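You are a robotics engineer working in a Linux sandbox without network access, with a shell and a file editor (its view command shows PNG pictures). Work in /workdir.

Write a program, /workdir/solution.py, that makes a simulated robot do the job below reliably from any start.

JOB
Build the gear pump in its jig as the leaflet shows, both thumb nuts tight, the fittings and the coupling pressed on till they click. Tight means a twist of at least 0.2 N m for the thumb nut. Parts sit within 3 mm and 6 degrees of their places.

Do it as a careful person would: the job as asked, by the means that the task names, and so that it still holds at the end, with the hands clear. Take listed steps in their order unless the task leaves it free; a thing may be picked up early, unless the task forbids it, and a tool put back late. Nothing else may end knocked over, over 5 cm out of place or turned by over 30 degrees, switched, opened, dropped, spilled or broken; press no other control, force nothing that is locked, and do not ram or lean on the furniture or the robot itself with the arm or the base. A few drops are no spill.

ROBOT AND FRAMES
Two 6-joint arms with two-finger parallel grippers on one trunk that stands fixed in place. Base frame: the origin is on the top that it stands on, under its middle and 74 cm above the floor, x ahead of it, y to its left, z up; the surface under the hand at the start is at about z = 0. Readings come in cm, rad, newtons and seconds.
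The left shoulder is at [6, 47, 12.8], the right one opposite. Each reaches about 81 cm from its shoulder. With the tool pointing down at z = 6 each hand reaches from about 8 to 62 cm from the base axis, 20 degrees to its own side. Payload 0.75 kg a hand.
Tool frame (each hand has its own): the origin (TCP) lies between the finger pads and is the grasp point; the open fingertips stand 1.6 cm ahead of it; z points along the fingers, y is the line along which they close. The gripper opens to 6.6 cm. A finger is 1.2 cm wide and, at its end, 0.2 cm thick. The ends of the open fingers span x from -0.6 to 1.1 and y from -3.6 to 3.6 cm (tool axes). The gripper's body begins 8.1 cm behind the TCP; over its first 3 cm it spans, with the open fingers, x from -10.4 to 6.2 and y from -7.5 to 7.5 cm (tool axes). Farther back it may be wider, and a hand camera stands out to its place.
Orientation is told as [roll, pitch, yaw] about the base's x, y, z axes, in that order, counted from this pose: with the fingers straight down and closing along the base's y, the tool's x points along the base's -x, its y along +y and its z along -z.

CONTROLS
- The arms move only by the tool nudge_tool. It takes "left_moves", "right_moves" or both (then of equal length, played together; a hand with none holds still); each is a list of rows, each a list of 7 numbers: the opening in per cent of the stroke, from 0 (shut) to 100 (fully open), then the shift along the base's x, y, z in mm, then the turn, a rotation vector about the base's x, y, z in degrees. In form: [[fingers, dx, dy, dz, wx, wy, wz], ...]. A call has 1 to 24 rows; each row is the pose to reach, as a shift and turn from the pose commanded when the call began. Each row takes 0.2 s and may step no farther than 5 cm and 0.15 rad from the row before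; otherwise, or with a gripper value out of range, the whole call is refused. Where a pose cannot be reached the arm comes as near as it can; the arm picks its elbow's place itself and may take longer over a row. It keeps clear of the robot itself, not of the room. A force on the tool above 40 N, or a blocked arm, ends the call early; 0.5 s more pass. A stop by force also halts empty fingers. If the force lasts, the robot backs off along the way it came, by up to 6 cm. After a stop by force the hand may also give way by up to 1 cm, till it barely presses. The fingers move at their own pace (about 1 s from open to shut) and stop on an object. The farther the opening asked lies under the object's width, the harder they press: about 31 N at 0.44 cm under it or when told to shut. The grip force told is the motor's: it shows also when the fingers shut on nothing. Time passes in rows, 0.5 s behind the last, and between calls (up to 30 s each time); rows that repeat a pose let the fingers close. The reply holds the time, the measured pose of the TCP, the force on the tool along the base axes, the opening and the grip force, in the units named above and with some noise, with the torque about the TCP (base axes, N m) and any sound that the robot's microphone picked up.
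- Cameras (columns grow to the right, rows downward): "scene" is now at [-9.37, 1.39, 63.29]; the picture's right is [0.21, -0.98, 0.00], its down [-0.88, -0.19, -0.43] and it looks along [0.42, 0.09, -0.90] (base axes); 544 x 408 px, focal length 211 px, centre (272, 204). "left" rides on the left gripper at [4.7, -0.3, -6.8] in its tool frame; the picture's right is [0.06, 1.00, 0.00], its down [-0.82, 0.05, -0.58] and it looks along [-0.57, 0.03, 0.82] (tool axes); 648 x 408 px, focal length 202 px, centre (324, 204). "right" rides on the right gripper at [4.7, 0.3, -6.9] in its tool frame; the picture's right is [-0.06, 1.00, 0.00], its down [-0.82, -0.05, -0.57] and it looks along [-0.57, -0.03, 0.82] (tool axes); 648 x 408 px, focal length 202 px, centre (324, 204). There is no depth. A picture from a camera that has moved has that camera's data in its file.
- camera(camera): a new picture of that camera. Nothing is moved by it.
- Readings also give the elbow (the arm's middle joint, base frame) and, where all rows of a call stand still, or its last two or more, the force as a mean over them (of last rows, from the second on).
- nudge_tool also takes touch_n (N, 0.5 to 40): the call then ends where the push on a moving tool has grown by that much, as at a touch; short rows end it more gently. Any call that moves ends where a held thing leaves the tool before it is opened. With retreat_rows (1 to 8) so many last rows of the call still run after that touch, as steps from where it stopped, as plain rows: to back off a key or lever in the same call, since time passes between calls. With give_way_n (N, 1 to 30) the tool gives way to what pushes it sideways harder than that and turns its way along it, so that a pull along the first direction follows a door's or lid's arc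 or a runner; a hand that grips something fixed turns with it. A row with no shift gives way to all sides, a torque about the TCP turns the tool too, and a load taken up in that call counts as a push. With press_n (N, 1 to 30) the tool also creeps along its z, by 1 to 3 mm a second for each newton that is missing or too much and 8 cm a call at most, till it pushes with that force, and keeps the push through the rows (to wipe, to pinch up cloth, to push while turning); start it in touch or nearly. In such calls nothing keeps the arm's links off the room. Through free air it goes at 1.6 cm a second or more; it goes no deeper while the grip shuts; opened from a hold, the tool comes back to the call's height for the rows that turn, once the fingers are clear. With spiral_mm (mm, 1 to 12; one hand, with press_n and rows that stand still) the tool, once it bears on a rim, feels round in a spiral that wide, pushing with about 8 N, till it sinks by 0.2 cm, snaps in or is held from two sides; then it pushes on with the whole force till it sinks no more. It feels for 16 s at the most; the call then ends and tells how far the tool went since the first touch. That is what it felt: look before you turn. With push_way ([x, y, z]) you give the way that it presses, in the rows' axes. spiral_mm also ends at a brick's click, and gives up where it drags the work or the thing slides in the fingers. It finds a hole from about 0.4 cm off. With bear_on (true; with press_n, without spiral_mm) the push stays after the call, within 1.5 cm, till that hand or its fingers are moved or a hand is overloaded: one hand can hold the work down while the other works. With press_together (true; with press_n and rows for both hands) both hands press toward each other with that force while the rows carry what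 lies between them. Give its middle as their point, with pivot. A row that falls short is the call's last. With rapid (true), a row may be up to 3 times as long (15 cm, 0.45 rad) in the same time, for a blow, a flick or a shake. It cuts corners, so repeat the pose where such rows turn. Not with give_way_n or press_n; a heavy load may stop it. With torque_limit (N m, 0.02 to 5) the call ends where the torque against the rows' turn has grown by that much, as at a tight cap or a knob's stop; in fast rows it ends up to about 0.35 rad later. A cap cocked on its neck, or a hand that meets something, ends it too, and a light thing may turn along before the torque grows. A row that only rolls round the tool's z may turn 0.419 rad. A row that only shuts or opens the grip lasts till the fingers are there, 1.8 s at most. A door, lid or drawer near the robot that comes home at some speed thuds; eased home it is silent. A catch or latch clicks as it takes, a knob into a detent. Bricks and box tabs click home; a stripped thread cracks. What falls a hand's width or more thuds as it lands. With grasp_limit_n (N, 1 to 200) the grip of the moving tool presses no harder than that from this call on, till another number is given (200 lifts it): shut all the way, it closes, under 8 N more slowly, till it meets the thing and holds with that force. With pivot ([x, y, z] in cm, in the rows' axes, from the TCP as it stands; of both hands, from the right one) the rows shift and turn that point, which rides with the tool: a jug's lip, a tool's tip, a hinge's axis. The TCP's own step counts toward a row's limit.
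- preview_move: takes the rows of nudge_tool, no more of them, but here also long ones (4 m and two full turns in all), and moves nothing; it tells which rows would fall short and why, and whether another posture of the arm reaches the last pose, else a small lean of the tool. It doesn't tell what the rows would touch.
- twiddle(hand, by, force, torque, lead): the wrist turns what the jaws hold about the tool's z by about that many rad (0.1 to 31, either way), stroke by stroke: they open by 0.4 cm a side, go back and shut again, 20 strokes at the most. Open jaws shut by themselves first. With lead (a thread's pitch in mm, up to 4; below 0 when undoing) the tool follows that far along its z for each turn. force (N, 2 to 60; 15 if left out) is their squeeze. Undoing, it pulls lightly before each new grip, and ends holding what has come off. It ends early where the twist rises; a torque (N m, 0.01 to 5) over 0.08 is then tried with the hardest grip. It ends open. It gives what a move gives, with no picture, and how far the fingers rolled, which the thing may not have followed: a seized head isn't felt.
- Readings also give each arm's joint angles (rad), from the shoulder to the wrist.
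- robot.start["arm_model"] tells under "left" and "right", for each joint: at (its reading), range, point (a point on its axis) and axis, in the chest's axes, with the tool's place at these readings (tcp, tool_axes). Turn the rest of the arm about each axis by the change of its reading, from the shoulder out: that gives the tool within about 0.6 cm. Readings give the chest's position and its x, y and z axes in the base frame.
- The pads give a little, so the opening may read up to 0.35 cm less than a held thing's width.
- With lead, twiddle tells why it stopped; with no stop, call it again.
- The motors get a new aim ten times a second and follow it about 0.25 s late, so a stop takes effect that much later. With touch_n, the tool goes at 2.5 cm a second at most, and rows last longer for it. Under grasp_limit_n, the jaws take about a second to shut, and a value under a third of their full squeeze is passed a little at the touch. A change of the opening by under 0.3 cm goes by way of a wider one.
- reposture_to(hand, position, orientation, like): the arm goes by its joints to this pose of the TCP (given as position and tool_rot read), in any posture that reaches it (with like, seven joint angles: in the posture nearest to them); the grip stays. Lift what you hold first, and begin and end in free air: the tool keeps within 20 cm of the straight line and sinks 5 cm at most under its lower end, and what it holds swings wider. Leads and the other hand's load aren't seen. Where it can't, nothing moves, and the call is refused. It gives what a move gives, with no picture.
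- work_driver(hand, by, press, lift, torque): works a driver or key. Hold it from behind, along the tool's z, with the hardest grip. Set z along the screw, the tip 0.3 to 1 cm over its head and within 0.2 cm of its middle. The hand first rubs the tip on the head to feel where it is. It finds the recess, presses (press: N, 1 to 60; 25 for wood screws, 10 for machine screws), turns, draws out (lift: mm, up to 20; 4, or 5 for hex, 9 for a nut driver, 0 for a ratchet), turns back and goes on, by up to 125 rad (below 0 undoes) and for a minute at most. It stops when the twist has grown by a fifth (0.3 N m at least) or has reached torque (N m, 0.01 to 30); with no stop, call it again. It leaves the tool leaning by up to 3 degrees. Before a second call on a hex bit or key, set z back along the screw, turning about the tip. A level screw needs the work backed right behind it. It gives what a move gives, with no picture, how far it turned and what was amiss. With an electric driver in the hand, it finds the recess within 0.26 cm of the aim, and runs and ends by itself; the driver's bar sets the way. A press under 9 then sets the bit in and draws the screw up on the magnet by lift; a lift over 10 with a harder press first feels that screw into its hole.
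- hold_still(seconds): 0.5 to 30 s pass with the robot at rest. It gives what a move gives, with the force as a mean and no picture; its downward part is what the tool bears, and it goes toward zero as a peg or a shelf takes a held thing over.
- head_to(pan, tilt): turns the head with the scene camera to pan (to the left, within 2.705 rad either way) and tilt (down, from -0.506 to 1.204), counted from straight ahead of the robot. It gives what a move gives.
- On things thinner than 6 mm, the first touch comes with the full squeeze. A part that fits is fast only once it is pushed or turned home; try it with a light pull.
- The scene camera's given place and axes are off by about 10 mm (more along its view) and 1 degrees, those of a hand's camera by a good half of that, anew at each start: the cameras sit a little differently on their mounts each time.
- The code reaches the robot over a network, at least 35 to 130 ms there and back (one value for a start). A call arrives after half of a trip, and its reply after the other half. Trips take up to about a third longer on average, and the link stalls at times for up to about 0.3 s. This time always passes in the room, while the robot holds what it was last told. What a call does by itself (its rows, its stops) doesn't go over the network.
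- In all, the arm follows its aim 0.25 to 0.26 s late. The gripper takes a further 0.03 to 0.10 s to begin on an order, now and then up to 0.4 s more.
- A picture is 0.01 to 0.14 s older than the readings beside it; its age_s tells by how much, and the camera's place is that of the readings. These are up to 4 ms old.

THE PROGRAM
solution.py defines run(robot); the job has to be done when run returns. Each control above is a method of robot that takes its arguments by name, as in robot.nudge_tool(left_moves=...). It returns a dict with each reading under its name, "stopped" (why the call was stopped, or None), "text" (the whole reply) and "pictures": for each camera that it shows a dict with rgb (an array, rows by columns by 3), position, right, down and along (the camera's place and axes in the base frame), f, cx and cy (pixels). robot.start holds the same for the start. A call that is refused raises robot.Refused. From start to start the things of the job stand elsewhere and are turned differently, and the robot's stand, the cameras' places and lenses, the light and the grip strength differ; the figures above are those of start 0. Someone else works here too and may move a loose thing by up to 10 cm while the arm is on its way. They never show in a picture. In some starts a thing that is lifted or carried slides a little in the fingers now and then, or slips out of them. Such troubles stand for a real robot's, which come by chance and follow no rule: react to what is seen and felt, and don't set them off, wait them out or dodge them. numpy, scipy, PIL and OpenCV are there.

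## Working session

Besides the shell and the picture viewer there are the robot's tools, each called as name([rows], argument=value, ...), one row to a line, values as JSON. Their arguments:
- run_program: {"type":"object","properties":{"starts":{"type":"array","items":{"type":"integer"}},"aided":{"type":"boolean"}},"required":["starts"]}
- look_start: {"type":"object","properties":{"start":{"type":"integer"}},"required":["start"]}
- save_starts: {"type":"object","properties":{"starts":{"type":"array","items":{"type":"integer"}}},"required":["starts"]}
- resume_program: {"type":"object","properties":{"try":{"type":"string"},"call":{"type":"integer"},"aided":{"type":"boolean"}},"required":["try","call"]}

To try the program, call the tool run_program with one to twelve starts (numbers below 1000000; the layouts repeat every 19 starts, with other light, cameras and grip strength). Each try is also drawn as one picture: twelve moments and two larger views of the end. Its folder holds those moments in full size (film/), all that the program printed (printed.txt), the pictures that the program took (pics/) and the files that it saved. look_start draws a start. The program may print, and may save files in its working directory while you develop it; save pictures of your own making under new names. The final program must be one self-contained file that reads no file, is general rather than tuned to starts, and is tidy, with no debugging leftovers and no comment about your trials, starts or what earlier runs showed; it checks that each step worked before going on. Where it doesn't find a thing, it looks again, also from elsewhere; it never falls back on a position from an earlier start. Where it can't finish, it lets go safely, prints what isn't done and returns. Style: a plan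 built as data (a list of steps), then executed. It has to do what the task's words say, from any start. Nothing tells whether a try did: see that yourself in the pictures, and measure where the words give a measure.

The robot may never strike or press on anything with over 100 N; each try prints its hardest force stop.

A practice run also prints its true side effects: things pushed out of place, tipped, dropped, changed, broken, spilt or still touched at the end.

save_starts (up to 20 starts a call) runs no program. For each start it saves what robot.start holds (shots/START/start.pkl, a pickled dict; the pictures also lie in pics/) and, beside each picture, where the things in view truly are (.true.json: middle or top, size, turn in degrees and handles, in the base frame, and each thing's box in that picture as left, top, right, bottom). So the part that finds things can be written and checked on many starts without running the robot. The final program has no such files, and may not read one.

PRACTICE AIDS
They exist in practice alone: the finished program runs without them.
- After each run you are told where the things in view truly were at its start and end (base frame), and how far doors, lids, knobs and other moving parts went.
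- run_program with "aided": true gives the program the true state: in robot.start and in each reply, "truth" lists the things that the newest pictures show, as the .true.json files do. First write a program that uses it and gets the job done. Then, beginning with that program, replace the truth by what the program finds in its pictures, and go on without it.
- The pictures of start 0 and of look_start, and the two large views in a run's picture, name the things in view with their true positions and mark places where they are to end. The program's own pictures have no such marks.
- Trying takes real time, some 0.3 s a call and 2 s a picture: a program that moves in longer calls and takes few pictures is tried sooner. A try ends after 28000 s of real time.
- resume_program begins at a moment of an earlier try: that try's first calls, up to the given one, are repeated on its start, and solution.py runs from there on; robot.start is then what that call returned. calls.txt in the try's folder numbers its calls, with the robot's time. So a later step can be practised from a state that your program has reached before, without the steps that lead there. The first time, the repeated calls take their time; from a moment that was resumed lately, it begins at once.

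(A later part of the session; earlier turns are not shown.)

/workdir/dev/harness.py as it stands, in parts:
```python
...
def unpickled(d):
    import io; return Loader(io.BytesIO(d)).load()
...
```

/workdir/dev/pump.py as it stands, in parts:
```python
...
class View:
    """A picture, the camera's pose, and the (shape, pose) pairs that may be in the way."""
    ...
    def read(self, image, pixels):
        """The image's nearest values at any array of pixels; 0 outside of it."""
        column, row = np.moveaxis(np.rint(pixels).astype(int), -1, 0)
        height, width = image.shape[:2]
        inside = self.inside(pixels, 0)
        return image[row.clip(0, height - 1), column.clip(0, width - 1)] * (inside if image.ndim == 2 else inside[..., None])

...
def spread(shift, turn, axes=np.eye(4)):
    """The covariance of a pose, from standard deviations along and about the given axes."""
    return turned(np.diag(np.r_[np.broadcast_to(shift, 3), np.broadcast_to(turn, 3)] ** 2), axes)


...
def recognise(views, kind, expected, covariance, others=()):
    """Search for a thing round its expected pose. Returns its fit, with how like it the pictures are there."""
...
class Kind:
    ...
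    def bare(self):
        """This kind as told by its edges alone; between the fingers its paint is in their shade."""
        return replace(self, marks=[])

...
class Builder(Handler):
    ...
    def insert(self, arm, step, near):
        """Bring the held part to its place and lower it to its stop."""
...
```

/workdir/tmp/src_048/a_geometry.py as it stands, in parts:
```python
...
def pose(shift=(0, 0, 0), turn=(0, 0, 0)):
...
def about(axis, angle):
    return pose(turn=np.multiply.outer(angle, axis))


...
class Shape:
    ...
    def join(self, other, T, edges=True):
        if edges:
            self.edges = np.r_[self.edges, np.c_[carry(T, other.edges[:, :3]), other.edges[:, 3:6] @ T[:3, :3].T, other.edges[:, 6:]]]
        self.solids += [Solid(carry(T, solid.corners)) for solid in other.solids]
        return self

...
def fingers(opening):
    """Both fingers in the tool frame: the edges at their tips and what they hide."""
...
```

View /workdir/tmp/b2.png

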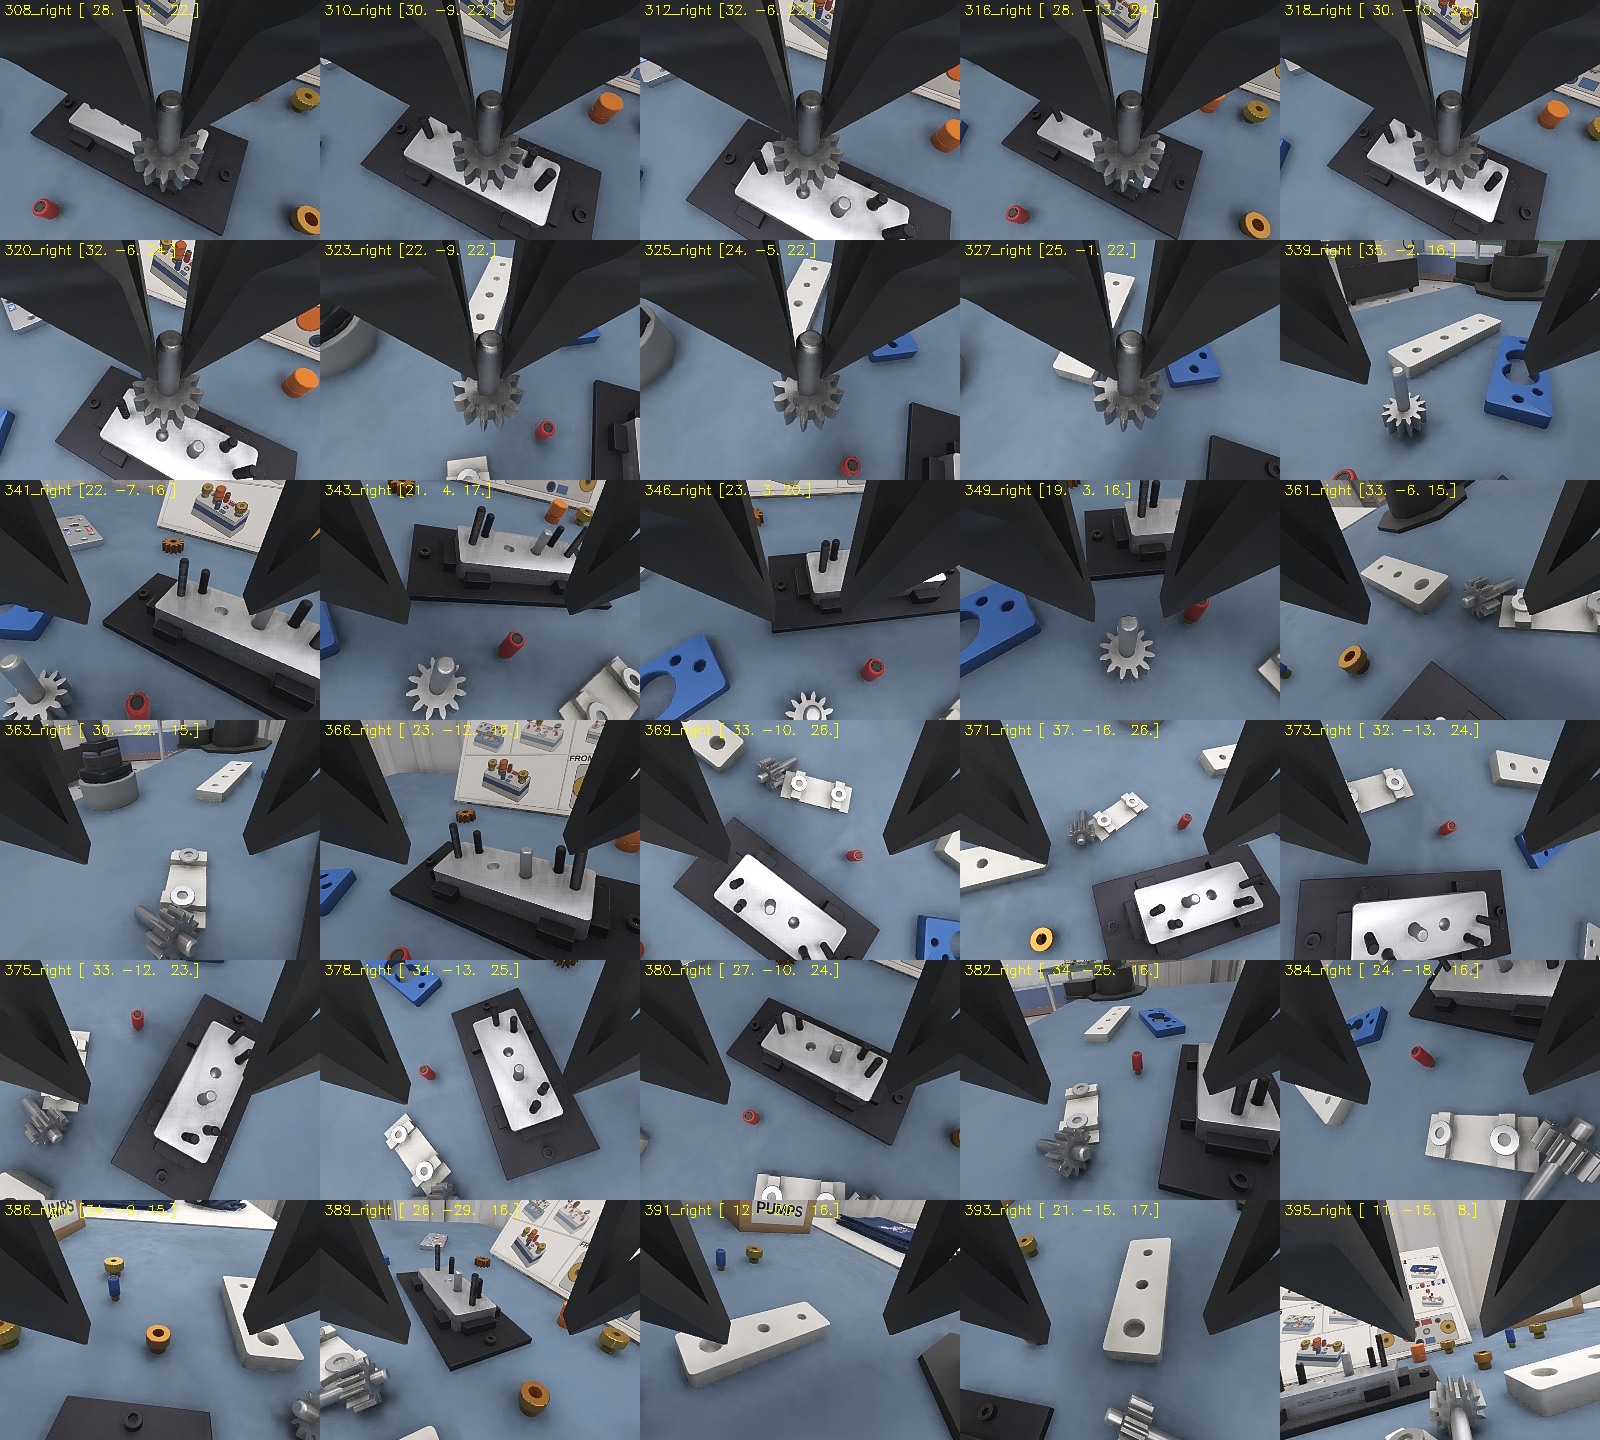

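View /workdir/tmp/b3.png

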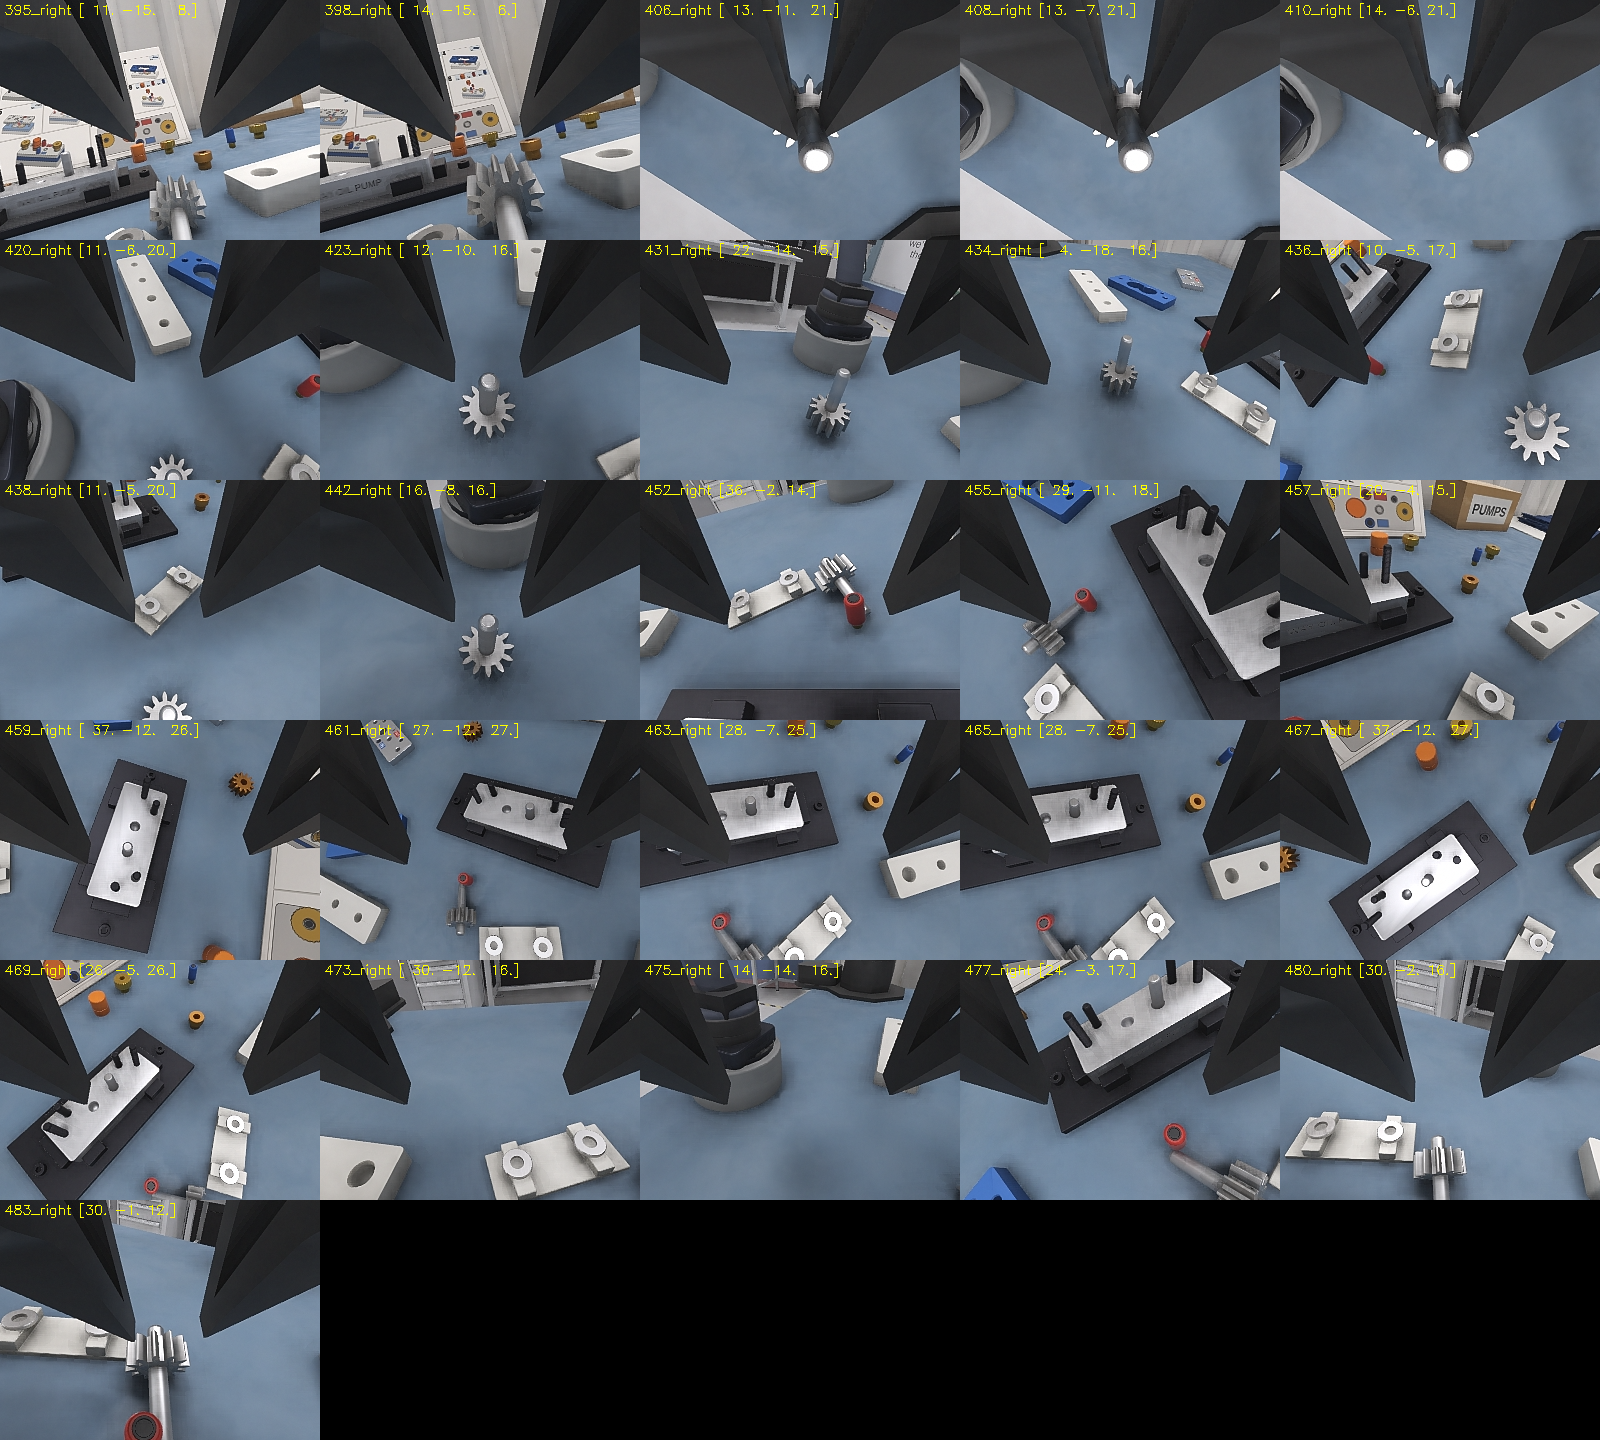

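```bash
cd /workdir; awk '/== c.* 3 drive gear/,/== c.* 4 idler/' runs/047_start102/dbg.txt | grep -v "settle\|fit jig" | cut -c1-210; ls runs/047_start102/gauge; cat dev/src/b_vision.py | sed -n '/^def fit/,$p'
```

```text
== c187 3 drive gear t 334 cpu 42 19:33
  hold drive gear [18.2 29.6 -0.0] -> [27.1 -4.3 1.9] left 0.1 leans 0 0 yaws 124 -165
  #59 c190 measure drive gear [0.7 -0.2 -1.1 -0.0 0.0 0.1] n177 merit 1.27 err [-2.1 -0.5 -1.2] tilt 0/0
  #60 c190 measure drive gear [0.7 -0.2 -1.1 -0.0 0.0 -9.9] n177 merit 1.27 err [-2.1 -0.5 -1.2] tilt 0/0
  #61 c190 measure drive gear [0.7 -0.2 -1.1 -0.0 0.0 10.0] n178 merit 1.29 err [-2.1 -0.5 -1.2] tilt 0/0
  hold drive gear [18.3 29.6 -0.1] -> [27.1 -4.3 1.9] left 0.1 leans 0 0 yaws 124 -165
  #62 c193 measure drive gear [0.0 -0.0 0.1 0.0 -0.0 -0.0] n159 merit 0.00 err [-53.1 -12.5 16.0] tilt 0/109
TROUBLE c193 the drive gear is not where it was
== c193 recover t 343 cpu 43 19:33
  #65 c199 INSPECT drive gear at [18.3 29.6 3.0] -> [24.0 30.1 5.2] merit 0.69 sup 0.40 n206 err [-11.4 -4.8 11.4] tilt 149/109 cpu 50
  c212 stands housing [26.0 20.8 -0.0] merit 1.47 err [-2.0 0.1 -0.8] tilt 0/0
  c212 stands drive gear [24.1 31.1 0.1] merit 0.50 err [4.6 2.4 18.3] tilt 0/109
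  #68 c220 INSPECT drive gear at [24.1 31.1 0.1] -> [26.1 31.6 2.4] merit 0.90 sup 0.47 n178 err [-3.0 0.9 0.3] tilt 109/109 cpu 61
  #71 c226 INSPECT drive gear at [22.2 31.5 0.0] -> [26.2 31.6 2.5] merit 0.95 sup 0.50 n191 err [-2.6 0.7 1.3] tilt 109/109 cpu 69
  hold drive gear [26.2 31.6 2.5] -> [22.0 10.0 0.0] left 15.0 leans 57 52 yaws -164 60
  #72 c229 measure drive gear [0.3 -0.7 0.2 0.0 -0.1 0.0] n161 merit 0.80 err [-2.3 0.0 1.4] tilt 109/109
  hold drive gear [26.2 31.5 2.6] -> [22.0 10.0 0.0] left 15.0 leans 57 52 yaws -164 60
  #73 c232 measure drive gear [-0.1 0.5 0.2 -0.7 -0.3 -0.2] n160 merit 0.82 err [-2.4 0.4 1.5] tilt 109/109
  c234 lower [0.2 0.5 -0.2 0.5 0.2 -0.1] z 1.54 F [-0.8 -0.5 5.5] w 2.79
  c235 shut -> 0.88 24.1N
  #74 c243 GAUGE drive gear firm [-0.0 -0.2 1.4 0.3 0.7 -0.1] merits 0.31 0.36 0.40 before err [-1.9 -1.2 1.9] tilt 0/1 after err [-1.6 -0.5 0.9] tilt 1/1
  c249 lower [0.1 0.9 7.9 0.2 -0.1 -0.0] z 0.19 F [0.2 -2.9 5.8] w 0.88
  hold drive gear [22.0 10.0 0.0] -> [27.1 -4.3 1.9] left 0.2 leans 0 0 yaws 90 90
  #75 c253 measure drive gear [-0.9 1.0 -0.1 0.1 0.2 0.0] n177 merit 0.81 err [-0.8 -0.2 -0.1] tilt 0/0
  hold drive gear [21.9 10.1 -0.0] -> [27.1 -4.3 1.9] left 0.2 leans 0 0 yaws 90 90
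  #76 c256 measure drive gear [0.1 0.1 -1.3 -0.2 -0.2 0.0] n161 merit 0.78 err [-0.8 -0.0 -1.4] tilt 0/0
  c258 lower [-0.2 0.5 -0.0 0.6 -0.1 -0.1] z 4.46 F [1.9 -2.0 4.9] w 2.84
  c259 shut -> 0.9 24.3N
  #77 c266 GAUGE drive gear STRANGE [-0.6 0.2 0.1 -0.1 0.0 -0.8] merits 0.22 0.28 0.24 before err [-0.5 0.3 -1.3] tilt 0/0 after err [-0.3 -0.4 -1.4] tilt 0/0
TROUBLE c266 the drive gear is not held as it should be
== c266 recover t 498 cpu 77 19:36
  #78 c274 GAUGE drive gear STRANGE [-0.2 0.1 0.0 -0.0 -0.1 -0.5] merits 0.18 0.22 0.14 before err [-0.6 -0.5 -1.4] tilt 0/0 after err [-0.6 -0.6 -1.4] tilt 0/0
  #79 c280 GAUGE drive gear STRANGE [0.1 -0.0 -0.2 -0.1 -0.2 -0.6] merits 0.10 0.18 0.20 before err [0.4 -1.3 -2.4] tilt 0/1 after err [0.2 -1.2 -2.1] tilt 0/1
  c287 lower [0.4 -0.8 4.4 -0.1 0.4 -0.0] z -0.16 F [-2.9 11.0 0.0] w 0.9
TROUBLE c289 the drive gear was put down without being made out
== c289 recover t 524 cpu 79 19:37
  #82 c297 INSPECT drive gear at [16.0 -4.0 3.1] -> [15.8 -4.0 -0.0] merit 1.11 sup 0.89 n489 err [-0.5 -1.2 -0.4] tilt 0/0 cpu 87
  hold drive gear [15.8 -4.0 -0.0] -> [27.1 -4.3 1.9] right 0.2 leans 0 0 yaws -177 -180
  #83 c299 measure drive gear [-0.5 -0.1 -0.3 0.0 -0.1 0.0] n177 merit 1.31 err [-1.0 -1.3 -0.7] tilt 0/0
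  hold drive gear [15.8 -4.0 -0.1] -> [27.1 -4.3 1.9] right 0.2 leans 0 0 yaws -177 -180
  #84 c302 measure drive gear [0.3 -0.0 -0.3 0.0 -0.1 0.0] n159 merit 1.21 err [-0.6 -1.3 -1.0] tilt 0/0
  c304 lower [0.1 -0.8 -1.5 -0.5 0.0 -0.1] z 4.35 F [-0.4 -2.3 2.0] w 2.81
  c305 shut -> 0.89 23.8N
  #85 c312 GAUGE drive gear firm [-0.4 -0.2 0.8 0.1 -0.1 -4.7] merits 0.39 0.39 0.39 before err [-0.5 -0.6 -0.5] tilt 0/1 after err [-0.1 -0.8 -1.3] tilt 0/1
  c316 lower [-0.8 -0.3 -0.1 -0.3 -0.1 -0.0] z 3.41 F [0.3 1.3 2.8] w 0.9
  c324 lower [0.4 0.4 -1.3 -0.2 -0.1 -0.1] z 2.35 F [0.9 2.8 5.1] w 0.9
  c329 lower [-0.3 0.2 1.6 -0.2 0.2 -0.2] z 1.84 F [-4.6 -10.3 3.5] w 0.9
  #89 c332 seen_seated drive gear [0.5 0.2 -0.4 -0.0 -0.8 2.1] n157 merit 0.82 err [-0.1 -0.6 -0.4] tilt 1/0
  #90 c332 seen_seated drive gear [0.8 -0.3 -0.3 0.4 -1.3 2.1] n157 merit 0.83 err [0.1 -0.6 -0.9] tilt 1/0
  accept True 0.00 0.00
  TRUTH drive gear [0.0 1.6] z [1.9, 8.1] yaw -178.0 tilt 0
  SEATED drive gear True 1 views 0.82+0.75 0.83+0.75
  #94 c338 seen_seated drive gear [0.1 0.3 0.4 0.2 -0.2 0.4] n488 merit 0.95 err [-0.2 -0.6 0.4] tilt 0/0
  #95 c338 seen_seated drive gear [0.1 0.3 0.4 0.2 -0.2 0.4] n488 merit 0.95 err [-0.2 -0.6 0.4] tilt 0/0
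  accept True 0.00 0.00
  TRUTH drive gear [0.0 1.6] z [1.9, 8.1] yaw -178.0 tilt 0
  SEATED drive gear True 3 views 0.95+0.73 0.95+0.73
== c338 4 idler gear t 600 cpu 90 19:38
124.pk
166.pk
243.pk
266.pk
274.pk
280.pk
312.pk
355.pk
404.pk
455.pk
504.pk
81.pk
def fit(views, shape, expected, covariance, start=None, reaches=(4, 3, 2, 1.5), others=()):
    """The pose near the expected one at which the shape's edges lie on those in the pictures."""
    T, prior = expected if start is None else start, inv(covariance)
    for reach in reaches:
        matches = [view.match(shape, T, reach, others) for view in views]
        strength, lengths = (np.concatenate([match[k] for match in matches]) for k in (3, 4))
        swell = 0.0
        for scale in (reach / 2, reach / 3, reach / 4):
            misses, slopes = [], []
            for view, (points, pixels, normals, *_) in zip(views, matches):
                world = carry(T, points)
                local = carry(inv(view.camera), world)
                depth = np.maximum(local[:, 2:], 0.1)
                pull = np.c_[normals, -(normals * local[:, :2] / depth).sum(1)] * view.focal / depth
                pull = pull @ view.camera[:3, :3].T
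                misses.append(((pixels - view.project(world)) * normals).sum(1))
                slopes.append(np.c_[pull, np.cross(world - origin(T), pull)])
            misses, slopes = np.concatenate(misses), np.concatenate(slopes)
            weights = (strength > FAINT) * np.minimum(strength / 20, 1) * lengths / (1 + ((misses - swell) / scale) ** 2) / 0.6 ** 2
            shares = weights / (weights.sum() + SWELL ** -2)
            weighted = (slopes - shares @ slopes).T * weights
            information = weighted @ slopes
            step = np.linalg.solve(information + prior, weighted @ misses + prior @ gap(T, expected))
            T, swell = moved(T, step), shares @ (misses - slopes @ step)
    found = (strength > FAINT) & (np.abs(misses) < 0.7)
    return Fit(T, inv(information + prior), information, found @ lengths / max(lengths.sum(), 1e-9), len(found))


def climb(score, expected, covariance, count=400):
    """The pose that scores best, by ever narrower sampling round the expected one."""
    random, root = np.random.default_rng(0), np.linalg.cholesky(covariance)
    best = np.zeros((1, 6))
    for width, size in ((1.2, count), (0.5, count // 2), (0.25, 300), (0.12, 200), (0.06, 100)):
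        draws = np.r_[best, best[random.integers(len(best), size=size)] + random.normal(size=(size, 6)) * width]
        scores = score(moved(expected, draws @ root.T)) - 0.004 * (draws ** 2).sum(1)
        best = draws[np.argsort(-scores)[:8]]
    return moved(expected, root @ best[0])


def contrast(view, shape, T, width, haze=30):
    """A score for poses near T: how far the edges with a known side show it, that many pixels out.

    Differences between shades that are darker than haze count for little.
    """
    points, ways, sides = shape.outline(origin(inv(T) @ view.camera))
    chosen = np.flatnonzero(view.sees(carry(T, points)) & (sides != 0))
    chosen = chosen[::max(1, len(chosen) // 120)]
    points, ways, sides = points[chosen], ways[chosen], sides[chosen]
    light = cv2.GaussianBlur(np.log(view.image.sum(2) + haze), (0, 0), width / 2)

    def score(poses):
        pixels, normals, _ = view.trace(poses, points, ways)
        out = normals * width
        steps = (view.read(light, pixels - out) - view.read(light, pixels + out)) * view.inside(pixels, width + 1)
        return np.clip(steps * sides, -0.5, 0.5).sum(-1) / max(len(points), 1)
    return score


def likeness(view, kind, T, blur, others=()):
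    """A score for poses near T: how well the picture's edges and paints agree with the kind's."""
    eye = origin(inv(T) @ view.camera)
    points, ways, _ = kind.shape.outline(eye)
    chosen = np.flatnonzero(view.sees(carry(T, points), others))
    shown = min(len(chosen) / max(0.3 * len(points), 1), 1)
    chosen = chosen[np.random.default_rng(0).permutation(len(chosen))[:90]]
    points, ways, grain = points[chosen], ways[chosen], cv2.GaussianBlur(view.grain / np.float32(127), (0, 0), blur)
    marks = kind.silhouette(eye) if kind.marks and tilt(T) > 0.3 and kind.turns > 2 else kind.marks
    marks = [(paint, spots[view.sees(carry(T, spots), others)], weight) for paint, spots, weight in marks]

    def score(poses):
        total = np.zeros(len(poses))
        if len(points):
            pixels, normals, lengths = view.trace(poses, points, ways)
            doubled = np.stack([normals[..., 0] ** 2 - normals[..., 1] ** 2, 2 * normals[..., 0] * normals[..., 1]], -1)
            total += ((view.read(grain, pixels) * doubled).sum(-1) * lengths).sum(-1) / lengths.sum(-1)
        for paint, spots, weight in marks:
            if len(spots):
                painted = view.read(view.paints[paint], view.project(carry(poses, spots))).mean(-1) / 255
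                total += (0.6 if weight > 0 else 0.3) * weight * painted
        return shown * total
    return score


def joint_likeness(views, kind, T, blur, others=()):
    scores = [likeness(view, kind, T, blur, others) for view in views]
    return lambda poses: np.mean([score(poses) for score in scores], 0)


def recognise(views, kind, expected, covariance, others=()):
    """Search for a thing round its expected pose. Returns its fit, with how like it the pictures are there."""
    reach = np.sqrt(covariance[:3, :3].trace()) * views[0].focal / norm(origin(expected) - origin(views[0].camera))
    score = joint_likeness(views, kind, expected, np.clip(reach / 6, 1, 2.5), others)
    start = climb(score, expected, covariance, int(np.clip(150 * reach, 400, 2000)))
    found = fit(views, kind.shape, expected, covariance, start, (3, 2, 1.5), others)
    found.merit = joint_likeness(views, kind, found.pose, 0.8, others)(found.pose[None])[0]
    return found
```

```bash
cd /workdir; cat runs/041_start102/printed.txt; ls -d runs/*/gauge | wc -l; cat runs/*/dbg.txt 2>/dev/null | grep -c GAUGE; grep -h "GAUGE" runs/*/dbg.txt | grep -E "STRANGE" | cut -c1-190 | head -50; echo; grep -h "GAUGE drive gear" runs/*/dbg.txt | sed 's/.*GAUGE drive gear //' | cut -c1-150 | head -70; cat dev/held.py | head -50
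```

```text
Fitting the housing: the housing is not where it was.
The pump is built.
39
638
  #1 c11 GAUGE thumb nut STRANGE [0.0 0.0 0.0 0.0 0.0 0.0] merits 0.00 0.00 0.00 before err [-136.4 53.9 89.3] tilt 0/11 after err [-136.4 53.9 89.3] tilt 0/11
  #77 c266 GAUGE drive gear STRANGE [-0.6 0.2 0.1 -0.1 0.0 -0.8] merits 0.22 0.28 0.24 before err [-0.5 0.3 -1.3] tilt 0/0 after err [-0.3 -0.4 -1.4] tilt 0/0
  #78 c274 GAUGE drive gear STRANGE [-0.2 0.1 0.0 -0.0 -0.1 -0.5] merits 0.18 0.22 0.14 before err [-0.6 -0.5 -1.4] tilt 0/0 after err [-0.6 -0.6 -1.4] tilt 0/0
  #79 c280 GAUGE drive gear STRANGE [0.1 -0.0 -0.2 -0.1 -0.2 -0.6] merits 0.10 0.18 0.20 before err [0.4 -1.3 -2.4] tilt 0/1 after err [0.2 -1.2 -2.1] tilt 0/1

firm [-0.3 0.5 0.7 -0.5 -0.6 0.3] merits 0.48 0.49 0.49 before err [-0.9 -0.2 -0.0] tilt 0/0 after err [-0.8 -0.0 -0.7] tilt 1/0
firm [-0.3 -0.1 0.5 0.1 -0.2 0.1] merits 0.47 0.47 0.47 before err [-0.9 -0.7 -0.1] tilt 0/0 after err [-0.8 -0.6 -0.6] tilt 0/0
firm [0.3 -0.0 -1.2 0.2 0.1 -0.1] merits 0.68 0.67 0.67 before err [-0.9 -0.4 -2.1] tilt 1/1 after err [-1.3 0.1 -1.0] tilt 1/1
firm [-0.5 0.7 0.0 -0.8 -0.2 -0.1] merits 0.62 0.59 0.62 before err [-0.0 -0.3 -1.4] tilt 0/1 after err [0.4 -0.5 -1.4] tilt 1/1
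firm [-0.6 0.4 0.7 -0.6 -1.2 -0.2] merits 0.61 0.61 0.63 before err [-0.9 -0.2 -0.1] tilt 2/2 after err [-0.8 -0.3 -0.9] tilt 3/2
firm [0.1 0.2 -1.1 -0.4 0.2 -0.1] merits 0.56 0.56 0.56 before err [0.1 0.6 -1.0] tilt 0/1 after err [0.0 0.3 0.0] tilt 1/1
firm [-0.2 -0.0 0.2 -0.0 -0.2 -0.1] merits 0.59 0.59 0.59 before err [-0.3 -0.6 -1.1] tilt 1/1 after err [-0.3 -0.7 -1.3] tilt 1/1
firm [-0.2 -0.5 0.1 0.4 -0.7 -0.0] merits 0.49 0.49 0.49 before err [-0.4 -0.3 -0.8] tilt 0/0 after err [-0.4 -0.6 -0.9] tilt 1/0
firm [-0.6 0.3 0.1 -0.3 0.1 -0.0] merits 0.63 0.63 0.63 before err [-0.5 0.9 -0.8] tilt 2/1 after err [-0.3 0.3 -0.7] tilt 2/1
firm [-0.4 -0.1 -0.3 0.2 -0.4 -0.1] merits 0.63 0.63 0.64 before err [0.3 -0.3 -1.3] tilt 1/2 after err [0.4 -0.5 -1.0] tilt 2/2
firm [-0.3 -0.1 0.2 0.0 -0.4 -0.1] merits 0.51 0.52 0.52 before err [-1.0 -0.3 -0.2] tilt 0/0 after err [-0.8 -0.2 -0.4] tilt 0/0
firm [-0.4 -0.4 0.1 0.4 -0.5 -0.1] merits 0.51 0.51 0.52 before err [-0.6 0.1 -0.1] tilt 0/1 after err [-0.6 -0.0 -0.3] tilt 1/1
firm [0.8 0.0 -1.5 -0.2 0.0 0.0] merits 0.53 0.53 0.54 before err [0.2 1.2 -1.7] tilt 0/0 after err [-0.3 0.2 -0.4] tilt 0/0
firm [-0.4 0.4 2.0 -1.3 1.8 -0.0] merits 0.62 0.63 0.62 before err [-1.0 -0.4 2.0] tilt 0/1 after err [-1.4 -0.5 0.5] tilt 2/1
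firm [-0.5 -0.1 0.2 0.1 -0.4 -0.0] merits 0.43 0.44 0.44 before err [0.1 -0.8 0.0] tilt 0/0 after err [0.4 -0.7 -0.2] tilt 0/0
firm [-0.3 -0.2 0.3 0.1 -0.2 -0.2] merits 0.60 0.61 0.60 before err [-0.4 -0.0 -0.5] tilt 0/1 after err [-0.4 -0.3 -0.8] tilt 0/1
firm [-0.6 0.1 0.2 -0.2 -0.3 0.1] merits 0.53 0.53 0.53 before err [-0.4 -0.4 0.3] tilt 1/1 after err [-0.6 -0.8 0.1] tilt 1/1
firm [-0.1 0.3 -1.2 -0.3 0.8 0.2] merits 0.59 0.58 0.58 before err [0.6 -0.1 -2.7] tilt 0/1 after err [0.6 0.2 -1.5] tilt 1/1
firm [0.1 -0.1 -0.2 0.0 0.0 -0.0] merits 0.61 0.61 0.59 before err [0.3 0.7 -0.9] tilt 0/0 after err [0.2 0.6 -0.7] tilt 0/0
firm [-0.7 0.4 0.4 -0.5 -0.6 0.8] merits 0.61 0.61 0.60 before err [-0.7 0.3 0.0] tilt 1/1 after err [-0.6 -0.1 -0.4] tilt 1/1
firm [-0.4 0.1 -0.3 -0.2 -0.6 -0.0] merits 0.54 0.53 0.53 before err [-0.9 -0.4 -0.9] tilt 0/0 after err [-0.8 -0.3 -0.6] tilt 1/0
firm [-0.7 0.3 -0.4 -0.4 0.1 -0.0] merits 0.67 0.67 0.67 before err [-1.3 0.8 -1.5] tilt 1/1 after err [-1.0 0.2 -0.9] tilt 1/1
firm [0.3 -0.2 0.3 0.2 -0.1 -0.1] merits 0.59 0.61 0.58 before err [0.9 -0.3 -1.5] tilt 0/1 after err [0.6 -0.1 -1.9] tilt 0/1
firm [0.3 0.1 -0.1 -0.1 0.4 0.2] merits 0.61 0.61 0.58 before err [0.3 -0.4 -1.8] tilt 0/1 after err [0.3 -0.3 -1.7] tilt 1/1
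firm [-0.2 0.7 0.3 -0.8 0.4 0.0] merits 0.66 0.66 0.66 before err [-1.0 0.4 -0.8] tilt 1/2 after err [-1.5 0.2 -1.1] tilt 2/2
firm [-0.6 -0.3 -0.8 0.3 0.3 -0.3] merits 0.72 0.72 0.72 before err [-0.1 0.5 -2.1] tilt 1/1 after err [0.0 0.0 -1.2] tilt 1/1
firm [0.1 0.4 0.1 -0.4 -0.1 0.0] merits 0.68 0.69 0.68 before err [0.9 0.1 -0.2] tilt 0/1 after err [0.7 0.2 -0.3] tilt 1/1
firm [-0.3 -0.3 -0.5 0.5 0.2 0.1] merits 0.65 0.65 0.65 before err [-0.1 -0.2 -1.2] tilt 1/1 after err [-0.0 -0.5 -0.6] tilt 1/1
firm [-0.0 0.1 0.0 -0.0 -0.0 -0.0] merits 0.64 0.64 0.64 before err [-0.5 -0.8 -0.7] tilt 1/1 after err [-0.5 -0.7 -0.7] tilt 1/1
firm [-0.1 -0.1 0.0 0.1 -0.5 -0.2] merits 0.60 0.59 0.61 before err [0.1 0.5 -0.8] tilt 0/0 after err [-0.0 0.6 -0.9] tilt 0/0
firm [-0.6 0.8 0.3 -0.9 -0.4 0.5] merits 0.62 0.63 0.62 before err [-0.7 -0.4 -0.7] tilt 2/2 after err [-0.4 -0.9 -1.0] tilt 2/2
firm [-0.7 -0.1 -0.1 0.3 -0.3 -0.2] merits 0.59 0.58 0.58 before err [-0.2 0.9 -0.3] tilt 1/1 after err [-0.0 0.4 -0.3] tilt 1/1
firm [-0.1 -0.3 0.0 0.2 -0.2 -0.3] merits 0.47 0.47 0.43 before err [-0.9 -0.9 -0.7] tilt 0/0 after err [-0.8 -1.0 -0.8] tilt 0/0
firm [-0.3 0.5 0.3 -0.7 -0.2 0.1] merits 0.58 0.58 0.58 before err [0.2 0.6 -0.5] tilt 1/1 after err [0.5 0.5 -0.8] tilt 1/1
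firm [-0.6 -0.2 0.1 0.2 -0.1 -0.5] merits 0.55 0.55 0.54 before err [-0.6 -1.3 -1.1] tilt 0/0 after err [-0.2 -0.9 -1.2] tilt 0/0
firm [-0.0 -0.2 1.4 0.3 0.7 -0.1] merits 0.31 0.36 0.40 before err [-1.9 -1.2 1.9] tilt 0/1 after err [-1.6 -0.5 0.9] tilt 1/1
STRANGE [-0.6 0.2 0.1 -0.1 0.0 -0.8] merits 0.22 0.28 0.24 before err [-0.5 0.3 -1.3] tilt 0/0 after err [-0.3 -0.4 -1.4] tilt 0/0
STRANGE [-0.2 0.1 0.0 -0.0 -0.1 -0.5] merits 0.18 0.22 0.14 before err [-0.6 -0.5 -1.4] tilt 0/0 after err [-0.6 -0.6 -1.4] tilt 0/0
STRANGE [0.1 -0.0 -0.2 -0.1 -0.2 -0.6] merits 0.10 0.18 0.20 before err [0.4 -1.3 -2.4] tilt 0/1 after err [0.2 -1.2 -2.1] tilt 0/1
firm [-0.4 -0.2 0.8 0.1 -0.1 -4.7] merits 0.39 0.39 0.39 before err [-0.5 -0.6 -0.5] tilt 0/1 after err [-0.1 -0.8 -1.3] tilt 0/1
firm [-0.6 0.0 0.3 0.0 0.2 0.1] merits 0.50 0.51 0.50 before err [-0.2 -0.5 -1.7] tilt 0/1 after err [-0.1 0.2 -2.0] tilt 1/1
firm [-0.1 0.3 -0.7 -0.4 0.4 -0.1] merits 0.68 0.68 0.68 before err [0.2 -0.3 -1.6] tilt 1/1 after err [0.4 -0.3 -0.8] tilt 1/1
firm [0.1 0.2 0.2 -0.3 -0.1 -0.1] merits 0.65 0.65 0.65 before err [-0.4 0.4 0.0] tilt 1/1 after err [-0.3 0.4 -0.2] tilt 1/1
"""Offline access to the recorded looks at held parts."""
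import sys,os,glob; sys.path.insert(0,'/workdir/dev')
from harness import *
K={k.name:k for k in KINDS.values()}
def recs(pat='*'):
    for p in sorted(glob.glob(f'/workdir/tmp/held/{pat}.pk')):
        for r in pickle.load(open(p,'rb')):
            r['run']=os.path.basename(p)[:-3]; r['k']=K[r['kind']]; yield r
def hview(r):
    return View(r['pic'],r['tool']@r['mount'],[(fingers(r['opening']),r['tool'])])
def true_of(r):
    base=[t for t in r['truth'] if t['name']=='pump base']
    shift=(origin(r['jig'])-base[0]['centre'])*[1,1,0] if base else np.zeros(3)
    c=origin(r['tool']@pose(PINCH)); ts=[t for t in r['truth'] if KINDS.get(t['name']) is r['k']]
    t=min(ts,key=lambda t:norm(c-shift-t['centre']))
    return carry(inv(r['tool']),(np.array(t['centre'])+shift)[None])[0],min(t['tilt'],180-t['tilt'])
def crop(r,Ts=(),label='',R=42,size=336):
    v=hview(r); k=r['k']; u=np.round(v.project(carry(r['tool']@r['grasped'][0],k.middle[None]))[0])
    im=cv2.resize(cv2.getRectSubPix(v.rgb[:,:,::-1].copy(),(2*R,2*R),tuple(u+.5)),(size,size),interpolation=cv2.INTER_CUBIC)
    for T,col in zip(Ts,[(0,255,0),(0,0,255),(255,0,255)]):
        T=r['tool']@T; w=carry(T,k.shape.outline(origin(inv(T)@v.camera))[0])
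        for q in v.project(w[v.sees(w)]): cv2.circle(im,tuple(np.round(((q-u-.5+R)*size/2/R-.5)).astype(int).tolist()),1,col,-1)
    im=im[::-1,::-1].copy(); cv2.putText(im,f"{r['run'][9:]} c{r['n']} "+label,(4,16),0,0.5,(0,255,255),1); return im
def sheet(ims,n=5,path='/workdir/tmp/a.png'):
    ims=list(ims)
    while len(ims)%n: ims.append(ims[0]*0)
    cv2.imwrite(path,np.vstack([np.hstack(ims[i:i+n]) for i in range(0,len(ims),n)]))
```

```bash
cd /workdir; cat > tmp/yaw.py <<'E'
import sys; sys.path.insert(0,'/workdir/dev')
from harness import *
for n in (243,266,274,280,312):
    r=unpickled(open(f'/workdir/runs/047_start102/gauge/{n}.pk','rb').read())
    views=[View(p,r['mount'],[(fingers(r['opening']),pose())]) for p,T,tr in r['looks']]
    k=r['k'].bare(); T,d=r['before']
    out=[recognise(views,k,T@about(Z,np.radians(a)),d+spread((0.04,0.01,0.04),(0.003,0.01,0.005))) for a in range(-15,15,3)]
    print(n,' '.join('%.2f/%.2f'%(o.merit,o.support) for o in out))
E
./py tmp/yaw.py; cat dev/src/a_geometry.py | sed -n '/^def spread/,/^def lattice/p'; cat dev/src/e_bench.py
```

```text
243 0.55/0.78 0.56/0.78 0.32/0.45 0.26/0.38 0.29/0.42 0.31/0.43 0.36/0.48 0.38/0.51 0.55/0.76 0.55/0.78
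266 0.65/0.89 0.65/0.89 0.65/0.89 0.10/0.33 0.17/0.24 0.22/0.27 0.64/0.84 0.65/0.87 0.65/0.88 0.64/0.88
274 0.62/0.87 0.62/0.87 0.30/0.41 0.11/0.30 0.29/0.20 0.18/0.26 0.33/0.43 0.63/0.86 0.63/0.86 0.63/0.87
280 0.43/0.77 0.42/0.74 0.12/0.27 0.13/0.23 0.20/0.16 0.10/0.24 0.19/0.24 0.45/0.75 0.46/0.77 0.47/0.77
312 0.20/0.20 0.23/0.23 0.22/0.22 0.18/0.27 0.39/0.44 0.39/0.47 0.40/0.49 0.40/0.51 0.39/0.52 0.38/0.50


# ---------------------------------------------------------------- the bench

class Bench:
    """The robot's arms and what it knows of the things before it."""

    def __init__(self, robot):
        self.robot = robot
        self.arms = [Arm(robot, side) for side in ("left", "right")]
        self.furniture = [(MAST, pose())] + [(ARM_FOOT, pose(arm.shoulder * [1, 1, 0])) for arm in self.arms]
        self.random = np.random.default_rng(0)
        self.jig = pose()
        self.sightings = []
        self.letdowns = []      # the kinds and places of things that were not to be had where they seemed to be
        self.things = []        # all that stands or lies about; what an arm holds is its load

    def obstacles(self, but=None):
        return self.furniture + [(JIG, self.jig)] + [(thing.kind.shape, thing.pose) for thing in self.things if thing is not but]

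    # ------------------------------------------------------------ getting about

    def raised(self, arm, q, height, nearer=0):
        """Joints that hold the tool as q does but that high, and nearer to the shoulder by that much or as need be."""
        T = arm.tool_at(q)
        inward = unit((arm.shoulder - origin(T)) * [1, 1, 0])
        poses = pose(Z * max(0, height - T[2, 3]) + np.outer(nearer + np.arange(14), inward)) @ T
        options = arm.joints_for(poses)
        good = (arm.room(options) > 0) & (np.abs(options[:, 5] - q[5]) < 1)
        return options[np.argmax(good)] if good.any() else q

    def travel(self, arm, goal):
        """Go to these joint values by the shortest of a few routes that keeps clear of everything."""
        arm.fix_aim()
        points = hand_points(max(arm.opening, arm.grip * STROKE / 100))[::2]
        points = np.r_[points, carry(arm.load.pose, arm.load.kind.shape.corners)] if arm.load else points
        obstacles, start = self.obstacles(), arm.joints

        def leeway(joints):
            poses = arm.tool_at(joints)
            return np.minimum(clearance(poses, points, obstacles), carry(poses, points)[..., 2].min(-1))

        routes = [[goal]]
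        for height in (12, 16, 21):
            up, over = self.raised(arm, start, height), self.raised(arm, goal, height)
            middle = (up + over) / 2
            inner = arm.joints_for(pose(np.r_[24, arm.shoulder[1] * 0.4, height + 3]) @ DOWN)
            routes += [[up, goal], [over, goal], [up, over, goal], [up, np.r_[inner[:5], middle[5]], over, goal]]
        ends, merits = leeway(np.array([start, goal])), []
        for route in routes:
            stops = [start, *route]
            joints = np.concatenate([np.linspace(a, b, 3 + int(25 * np.abs(b - a).max())) for a, b in zip(stops, stops[1:])])
            way = origin(arm.tool_at(joints))
            wanted = np.minimum(ends[0] + 0.3 * norm(way - way[0]), ends[1] + 0.3 * norm(way - way[-1])) - 0.2
            merits.append((leeway(joints) - np.minimum(wanted, 3)).min())
            if merits[-1] >= 0:
                break
        if not arm.swing(*routes[np.argmax(merits)]):
            raise Trouble(f"the {arm.side} arm was stopped on its way")

    def park(self, arm):
        goal = arm.joints_for(pose((33, arm.shoulder[1], 25)) @ DOWN)
        if np.abs(goal - arm.joints)[:5].max() > 0.15:
            self.travel(arm, np.r_[goal[:5], np.clip(arm.joints[5], -1.6, 1.6)])

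    def take_turn(self, arm):
        for other in self.arms:
            if other is not arm:
                self.park(other)
        return arm

    def vantages(self, arm, places, marks=None, room=4.5):
        """Joints that hold the open hand at these places, turned at random, with room about it and the marks in sight."""
        leans, yaws = self.random.uniform(-0.4, 0.4, places.shape) * [1, 1, 0], self.random.uniform(-np.pi, np.pi, len(places))
        poses = pose(places, leans) @ about(Z, yaws) @ DOWN
        joints = arm.joints_for(poses)
        keep = (arm.room(joints) > 0.05) & (np.abs(joints[:, 3]) < 0.7)
        if marks is not None:
            seen = arm.field().sees(carry(inv(poses), marks).reshape(-1, 3))
            keep &= seen.reshape(len(poses), -1).mean(1) > 0.9
        keep[keep] = clearance(poses[keep], hand_points(STROKE)[::2], self.obstacles(), room + 0.5) > room
        return joints[keep]

    def look_from(self, arm, joints):
        self.take_turn(arm).grip = 100.0
        self.travel(arm, joints)
        return arm.look()

    # ------------------------------------------------------------ calibration

    def jig_misses(self, arm, joints, seen, values):
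        """How far the jig, seen from the camera at these joints, lies from where the values have it."""
        return gap(pose((*values[18:20], 0), Z * values[20]), arm.tool_at(joints, values[:18]) @ arm.mount @ seen)

    def jig_slopes(self, arm, joints, seen):
        values = np.r_[arm.errors, self.jig[:2, 3], heading(self.jig)]
        misses = self.jig_misses(arm, joints, seen, values)
        slopes = [self.jig_misses(arm, joints, seen, values + 1e-5 * step) - misses for step in np.eye(21)]
        return misses, np.stack(slopes, -1) / 1e-5

    def learn(self, arm, view, found):
        """Add a sighting of the jig."""
        blur = spread(0.05, 0.002)
        weight = inv(np.eye(6) + found.information @ blur) @ found.information
        self.sightings.append((arm, view.joints, inv(view.camera) @ found.pose, weight))
        self.reckon()

    def reckon(self):
        """Work out both arms' errors and the jig's place from all sightings."""
        prior = np.r_[ERROR_SPREAD, ERROR_SPREAD, 3, 3, 0.3] ** -2.0
        for wary in (False, False, True):
            normal = np.diag(prior)
            pull = -prior * np.r_[self.arms[0].errors, self.arms[1].errors, 0, 0, 0]
            for index, each in enumerate(self.arms):
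                own = [sighting[1:] for sighting in self.sightings if sighting[0] is each]
                if own:
                    joints, seen, weights = map(np.array, zip(*own))
                    misses, slopes = self.jig_slopes(each, joints, seen)
                    weights = weights / (1 + np.einsum("ni,nij,nj->n", misses, weights, misses) / 30)[:, None, None] ** wary
                    columns = np.r_[18 * index + np.arange(18), 36, 37, 38]
                    normal[np.ix_(columns, columns)] += np.einsum("nia,nij,njb->ab", slopes, weights, slopes, optimize=True)
                    pull[columns] -= np.einsum("nia,nij,nj->a", slopes, weights, misses)
            change = np.linalg.solve(normal, pull)
            for index, each in enumerate(self.arms):
                each.errors = each.errors + change[18 * index:18 * index + 18]
            self.jig = moved(self.jig, np.r_[change[36:38], 0, 0, 0, change[38]])
        self.covariance = inv(normal)

    def doubt(self, arm):
        """The covariance of this arm's errors and of the jig's place."""
        if not self.sightings:
            return np.diag(np.r_[ERROR_SPREAD, 1.5, 1.5, 0.05] ** 2)
        columns = np.r_[18 * self.arms.index(arm) + np.arange(18), 36, 37, 38]
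        return self.covariance[np.ix_(columns, columns)]

    def calibrate(self, arm, looks=7):
        """Look at the jig from the places that tell most about the arm's errors. Returns the views."""
        arm.find_mount([arm.lens])
        shifts = self.random.uniform((-24, -30, 13), (10, 30, 22), (2500, 3))
        marks = carry(self.jig, lattice((-4, 0, 4), (-9, -3, 3, 9), [1.5]))
        joints, views = self.vantages(self.take_turn(arm), origin(self.jig) + shifts[norm(shifts) < 30], marks), []
        blur, done = spread(0.08, 0.004), 0
        for _ in range(min(2 * looks, len(joints))):
            poses = arm.tool_at(joints)
            slopes = self.jig_slopes(arm, joints, inv(poses @ arm.mount) @ self.jig)[1]
            gain = np.linalg.slogdet(slopes @ self.doubt(arm) @ np.swapaxes(slopes, 1, 2) + blur)[1]
            gain -= 0.25 * np.abs(joints - arm.joints).max(1)
            if not done:
                gain = -norm((origin(poses @ arm.mount) - origin(self.jig))[:, :2])
            choice = np.argmax(gain)
            view, joints = self.look_from(arm, joints[choice]), np.delete(joints, choice, 0)
            slopes = self.jig_slopes(arm, view.joints, inv(view.camera) @ self.jig)[1]
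            covariance = slopes @ self.doubt(arm) @ slopes.T + 2 * blur
            start = climb(contrast(view, JIG, self.jig, 6 if not done else 3), self.jig, covariance, count=400 if done else 1500)
            found = fit([view], JIG, self.jig, 4 * covariance, start, (6, 4, 3, 2, 1.5))
            if found.support > 0.55 and found.count > 100:
                self.learn(arm, view, found)
                views.append(view)
                done += 1
            if done == looks:
                arm.find_mount([arm.lens] + [view.picture for view in views])
                self.reckon()
                return views
        raise Trouble(f"the {arm.side} camera could not make out the jig")
```

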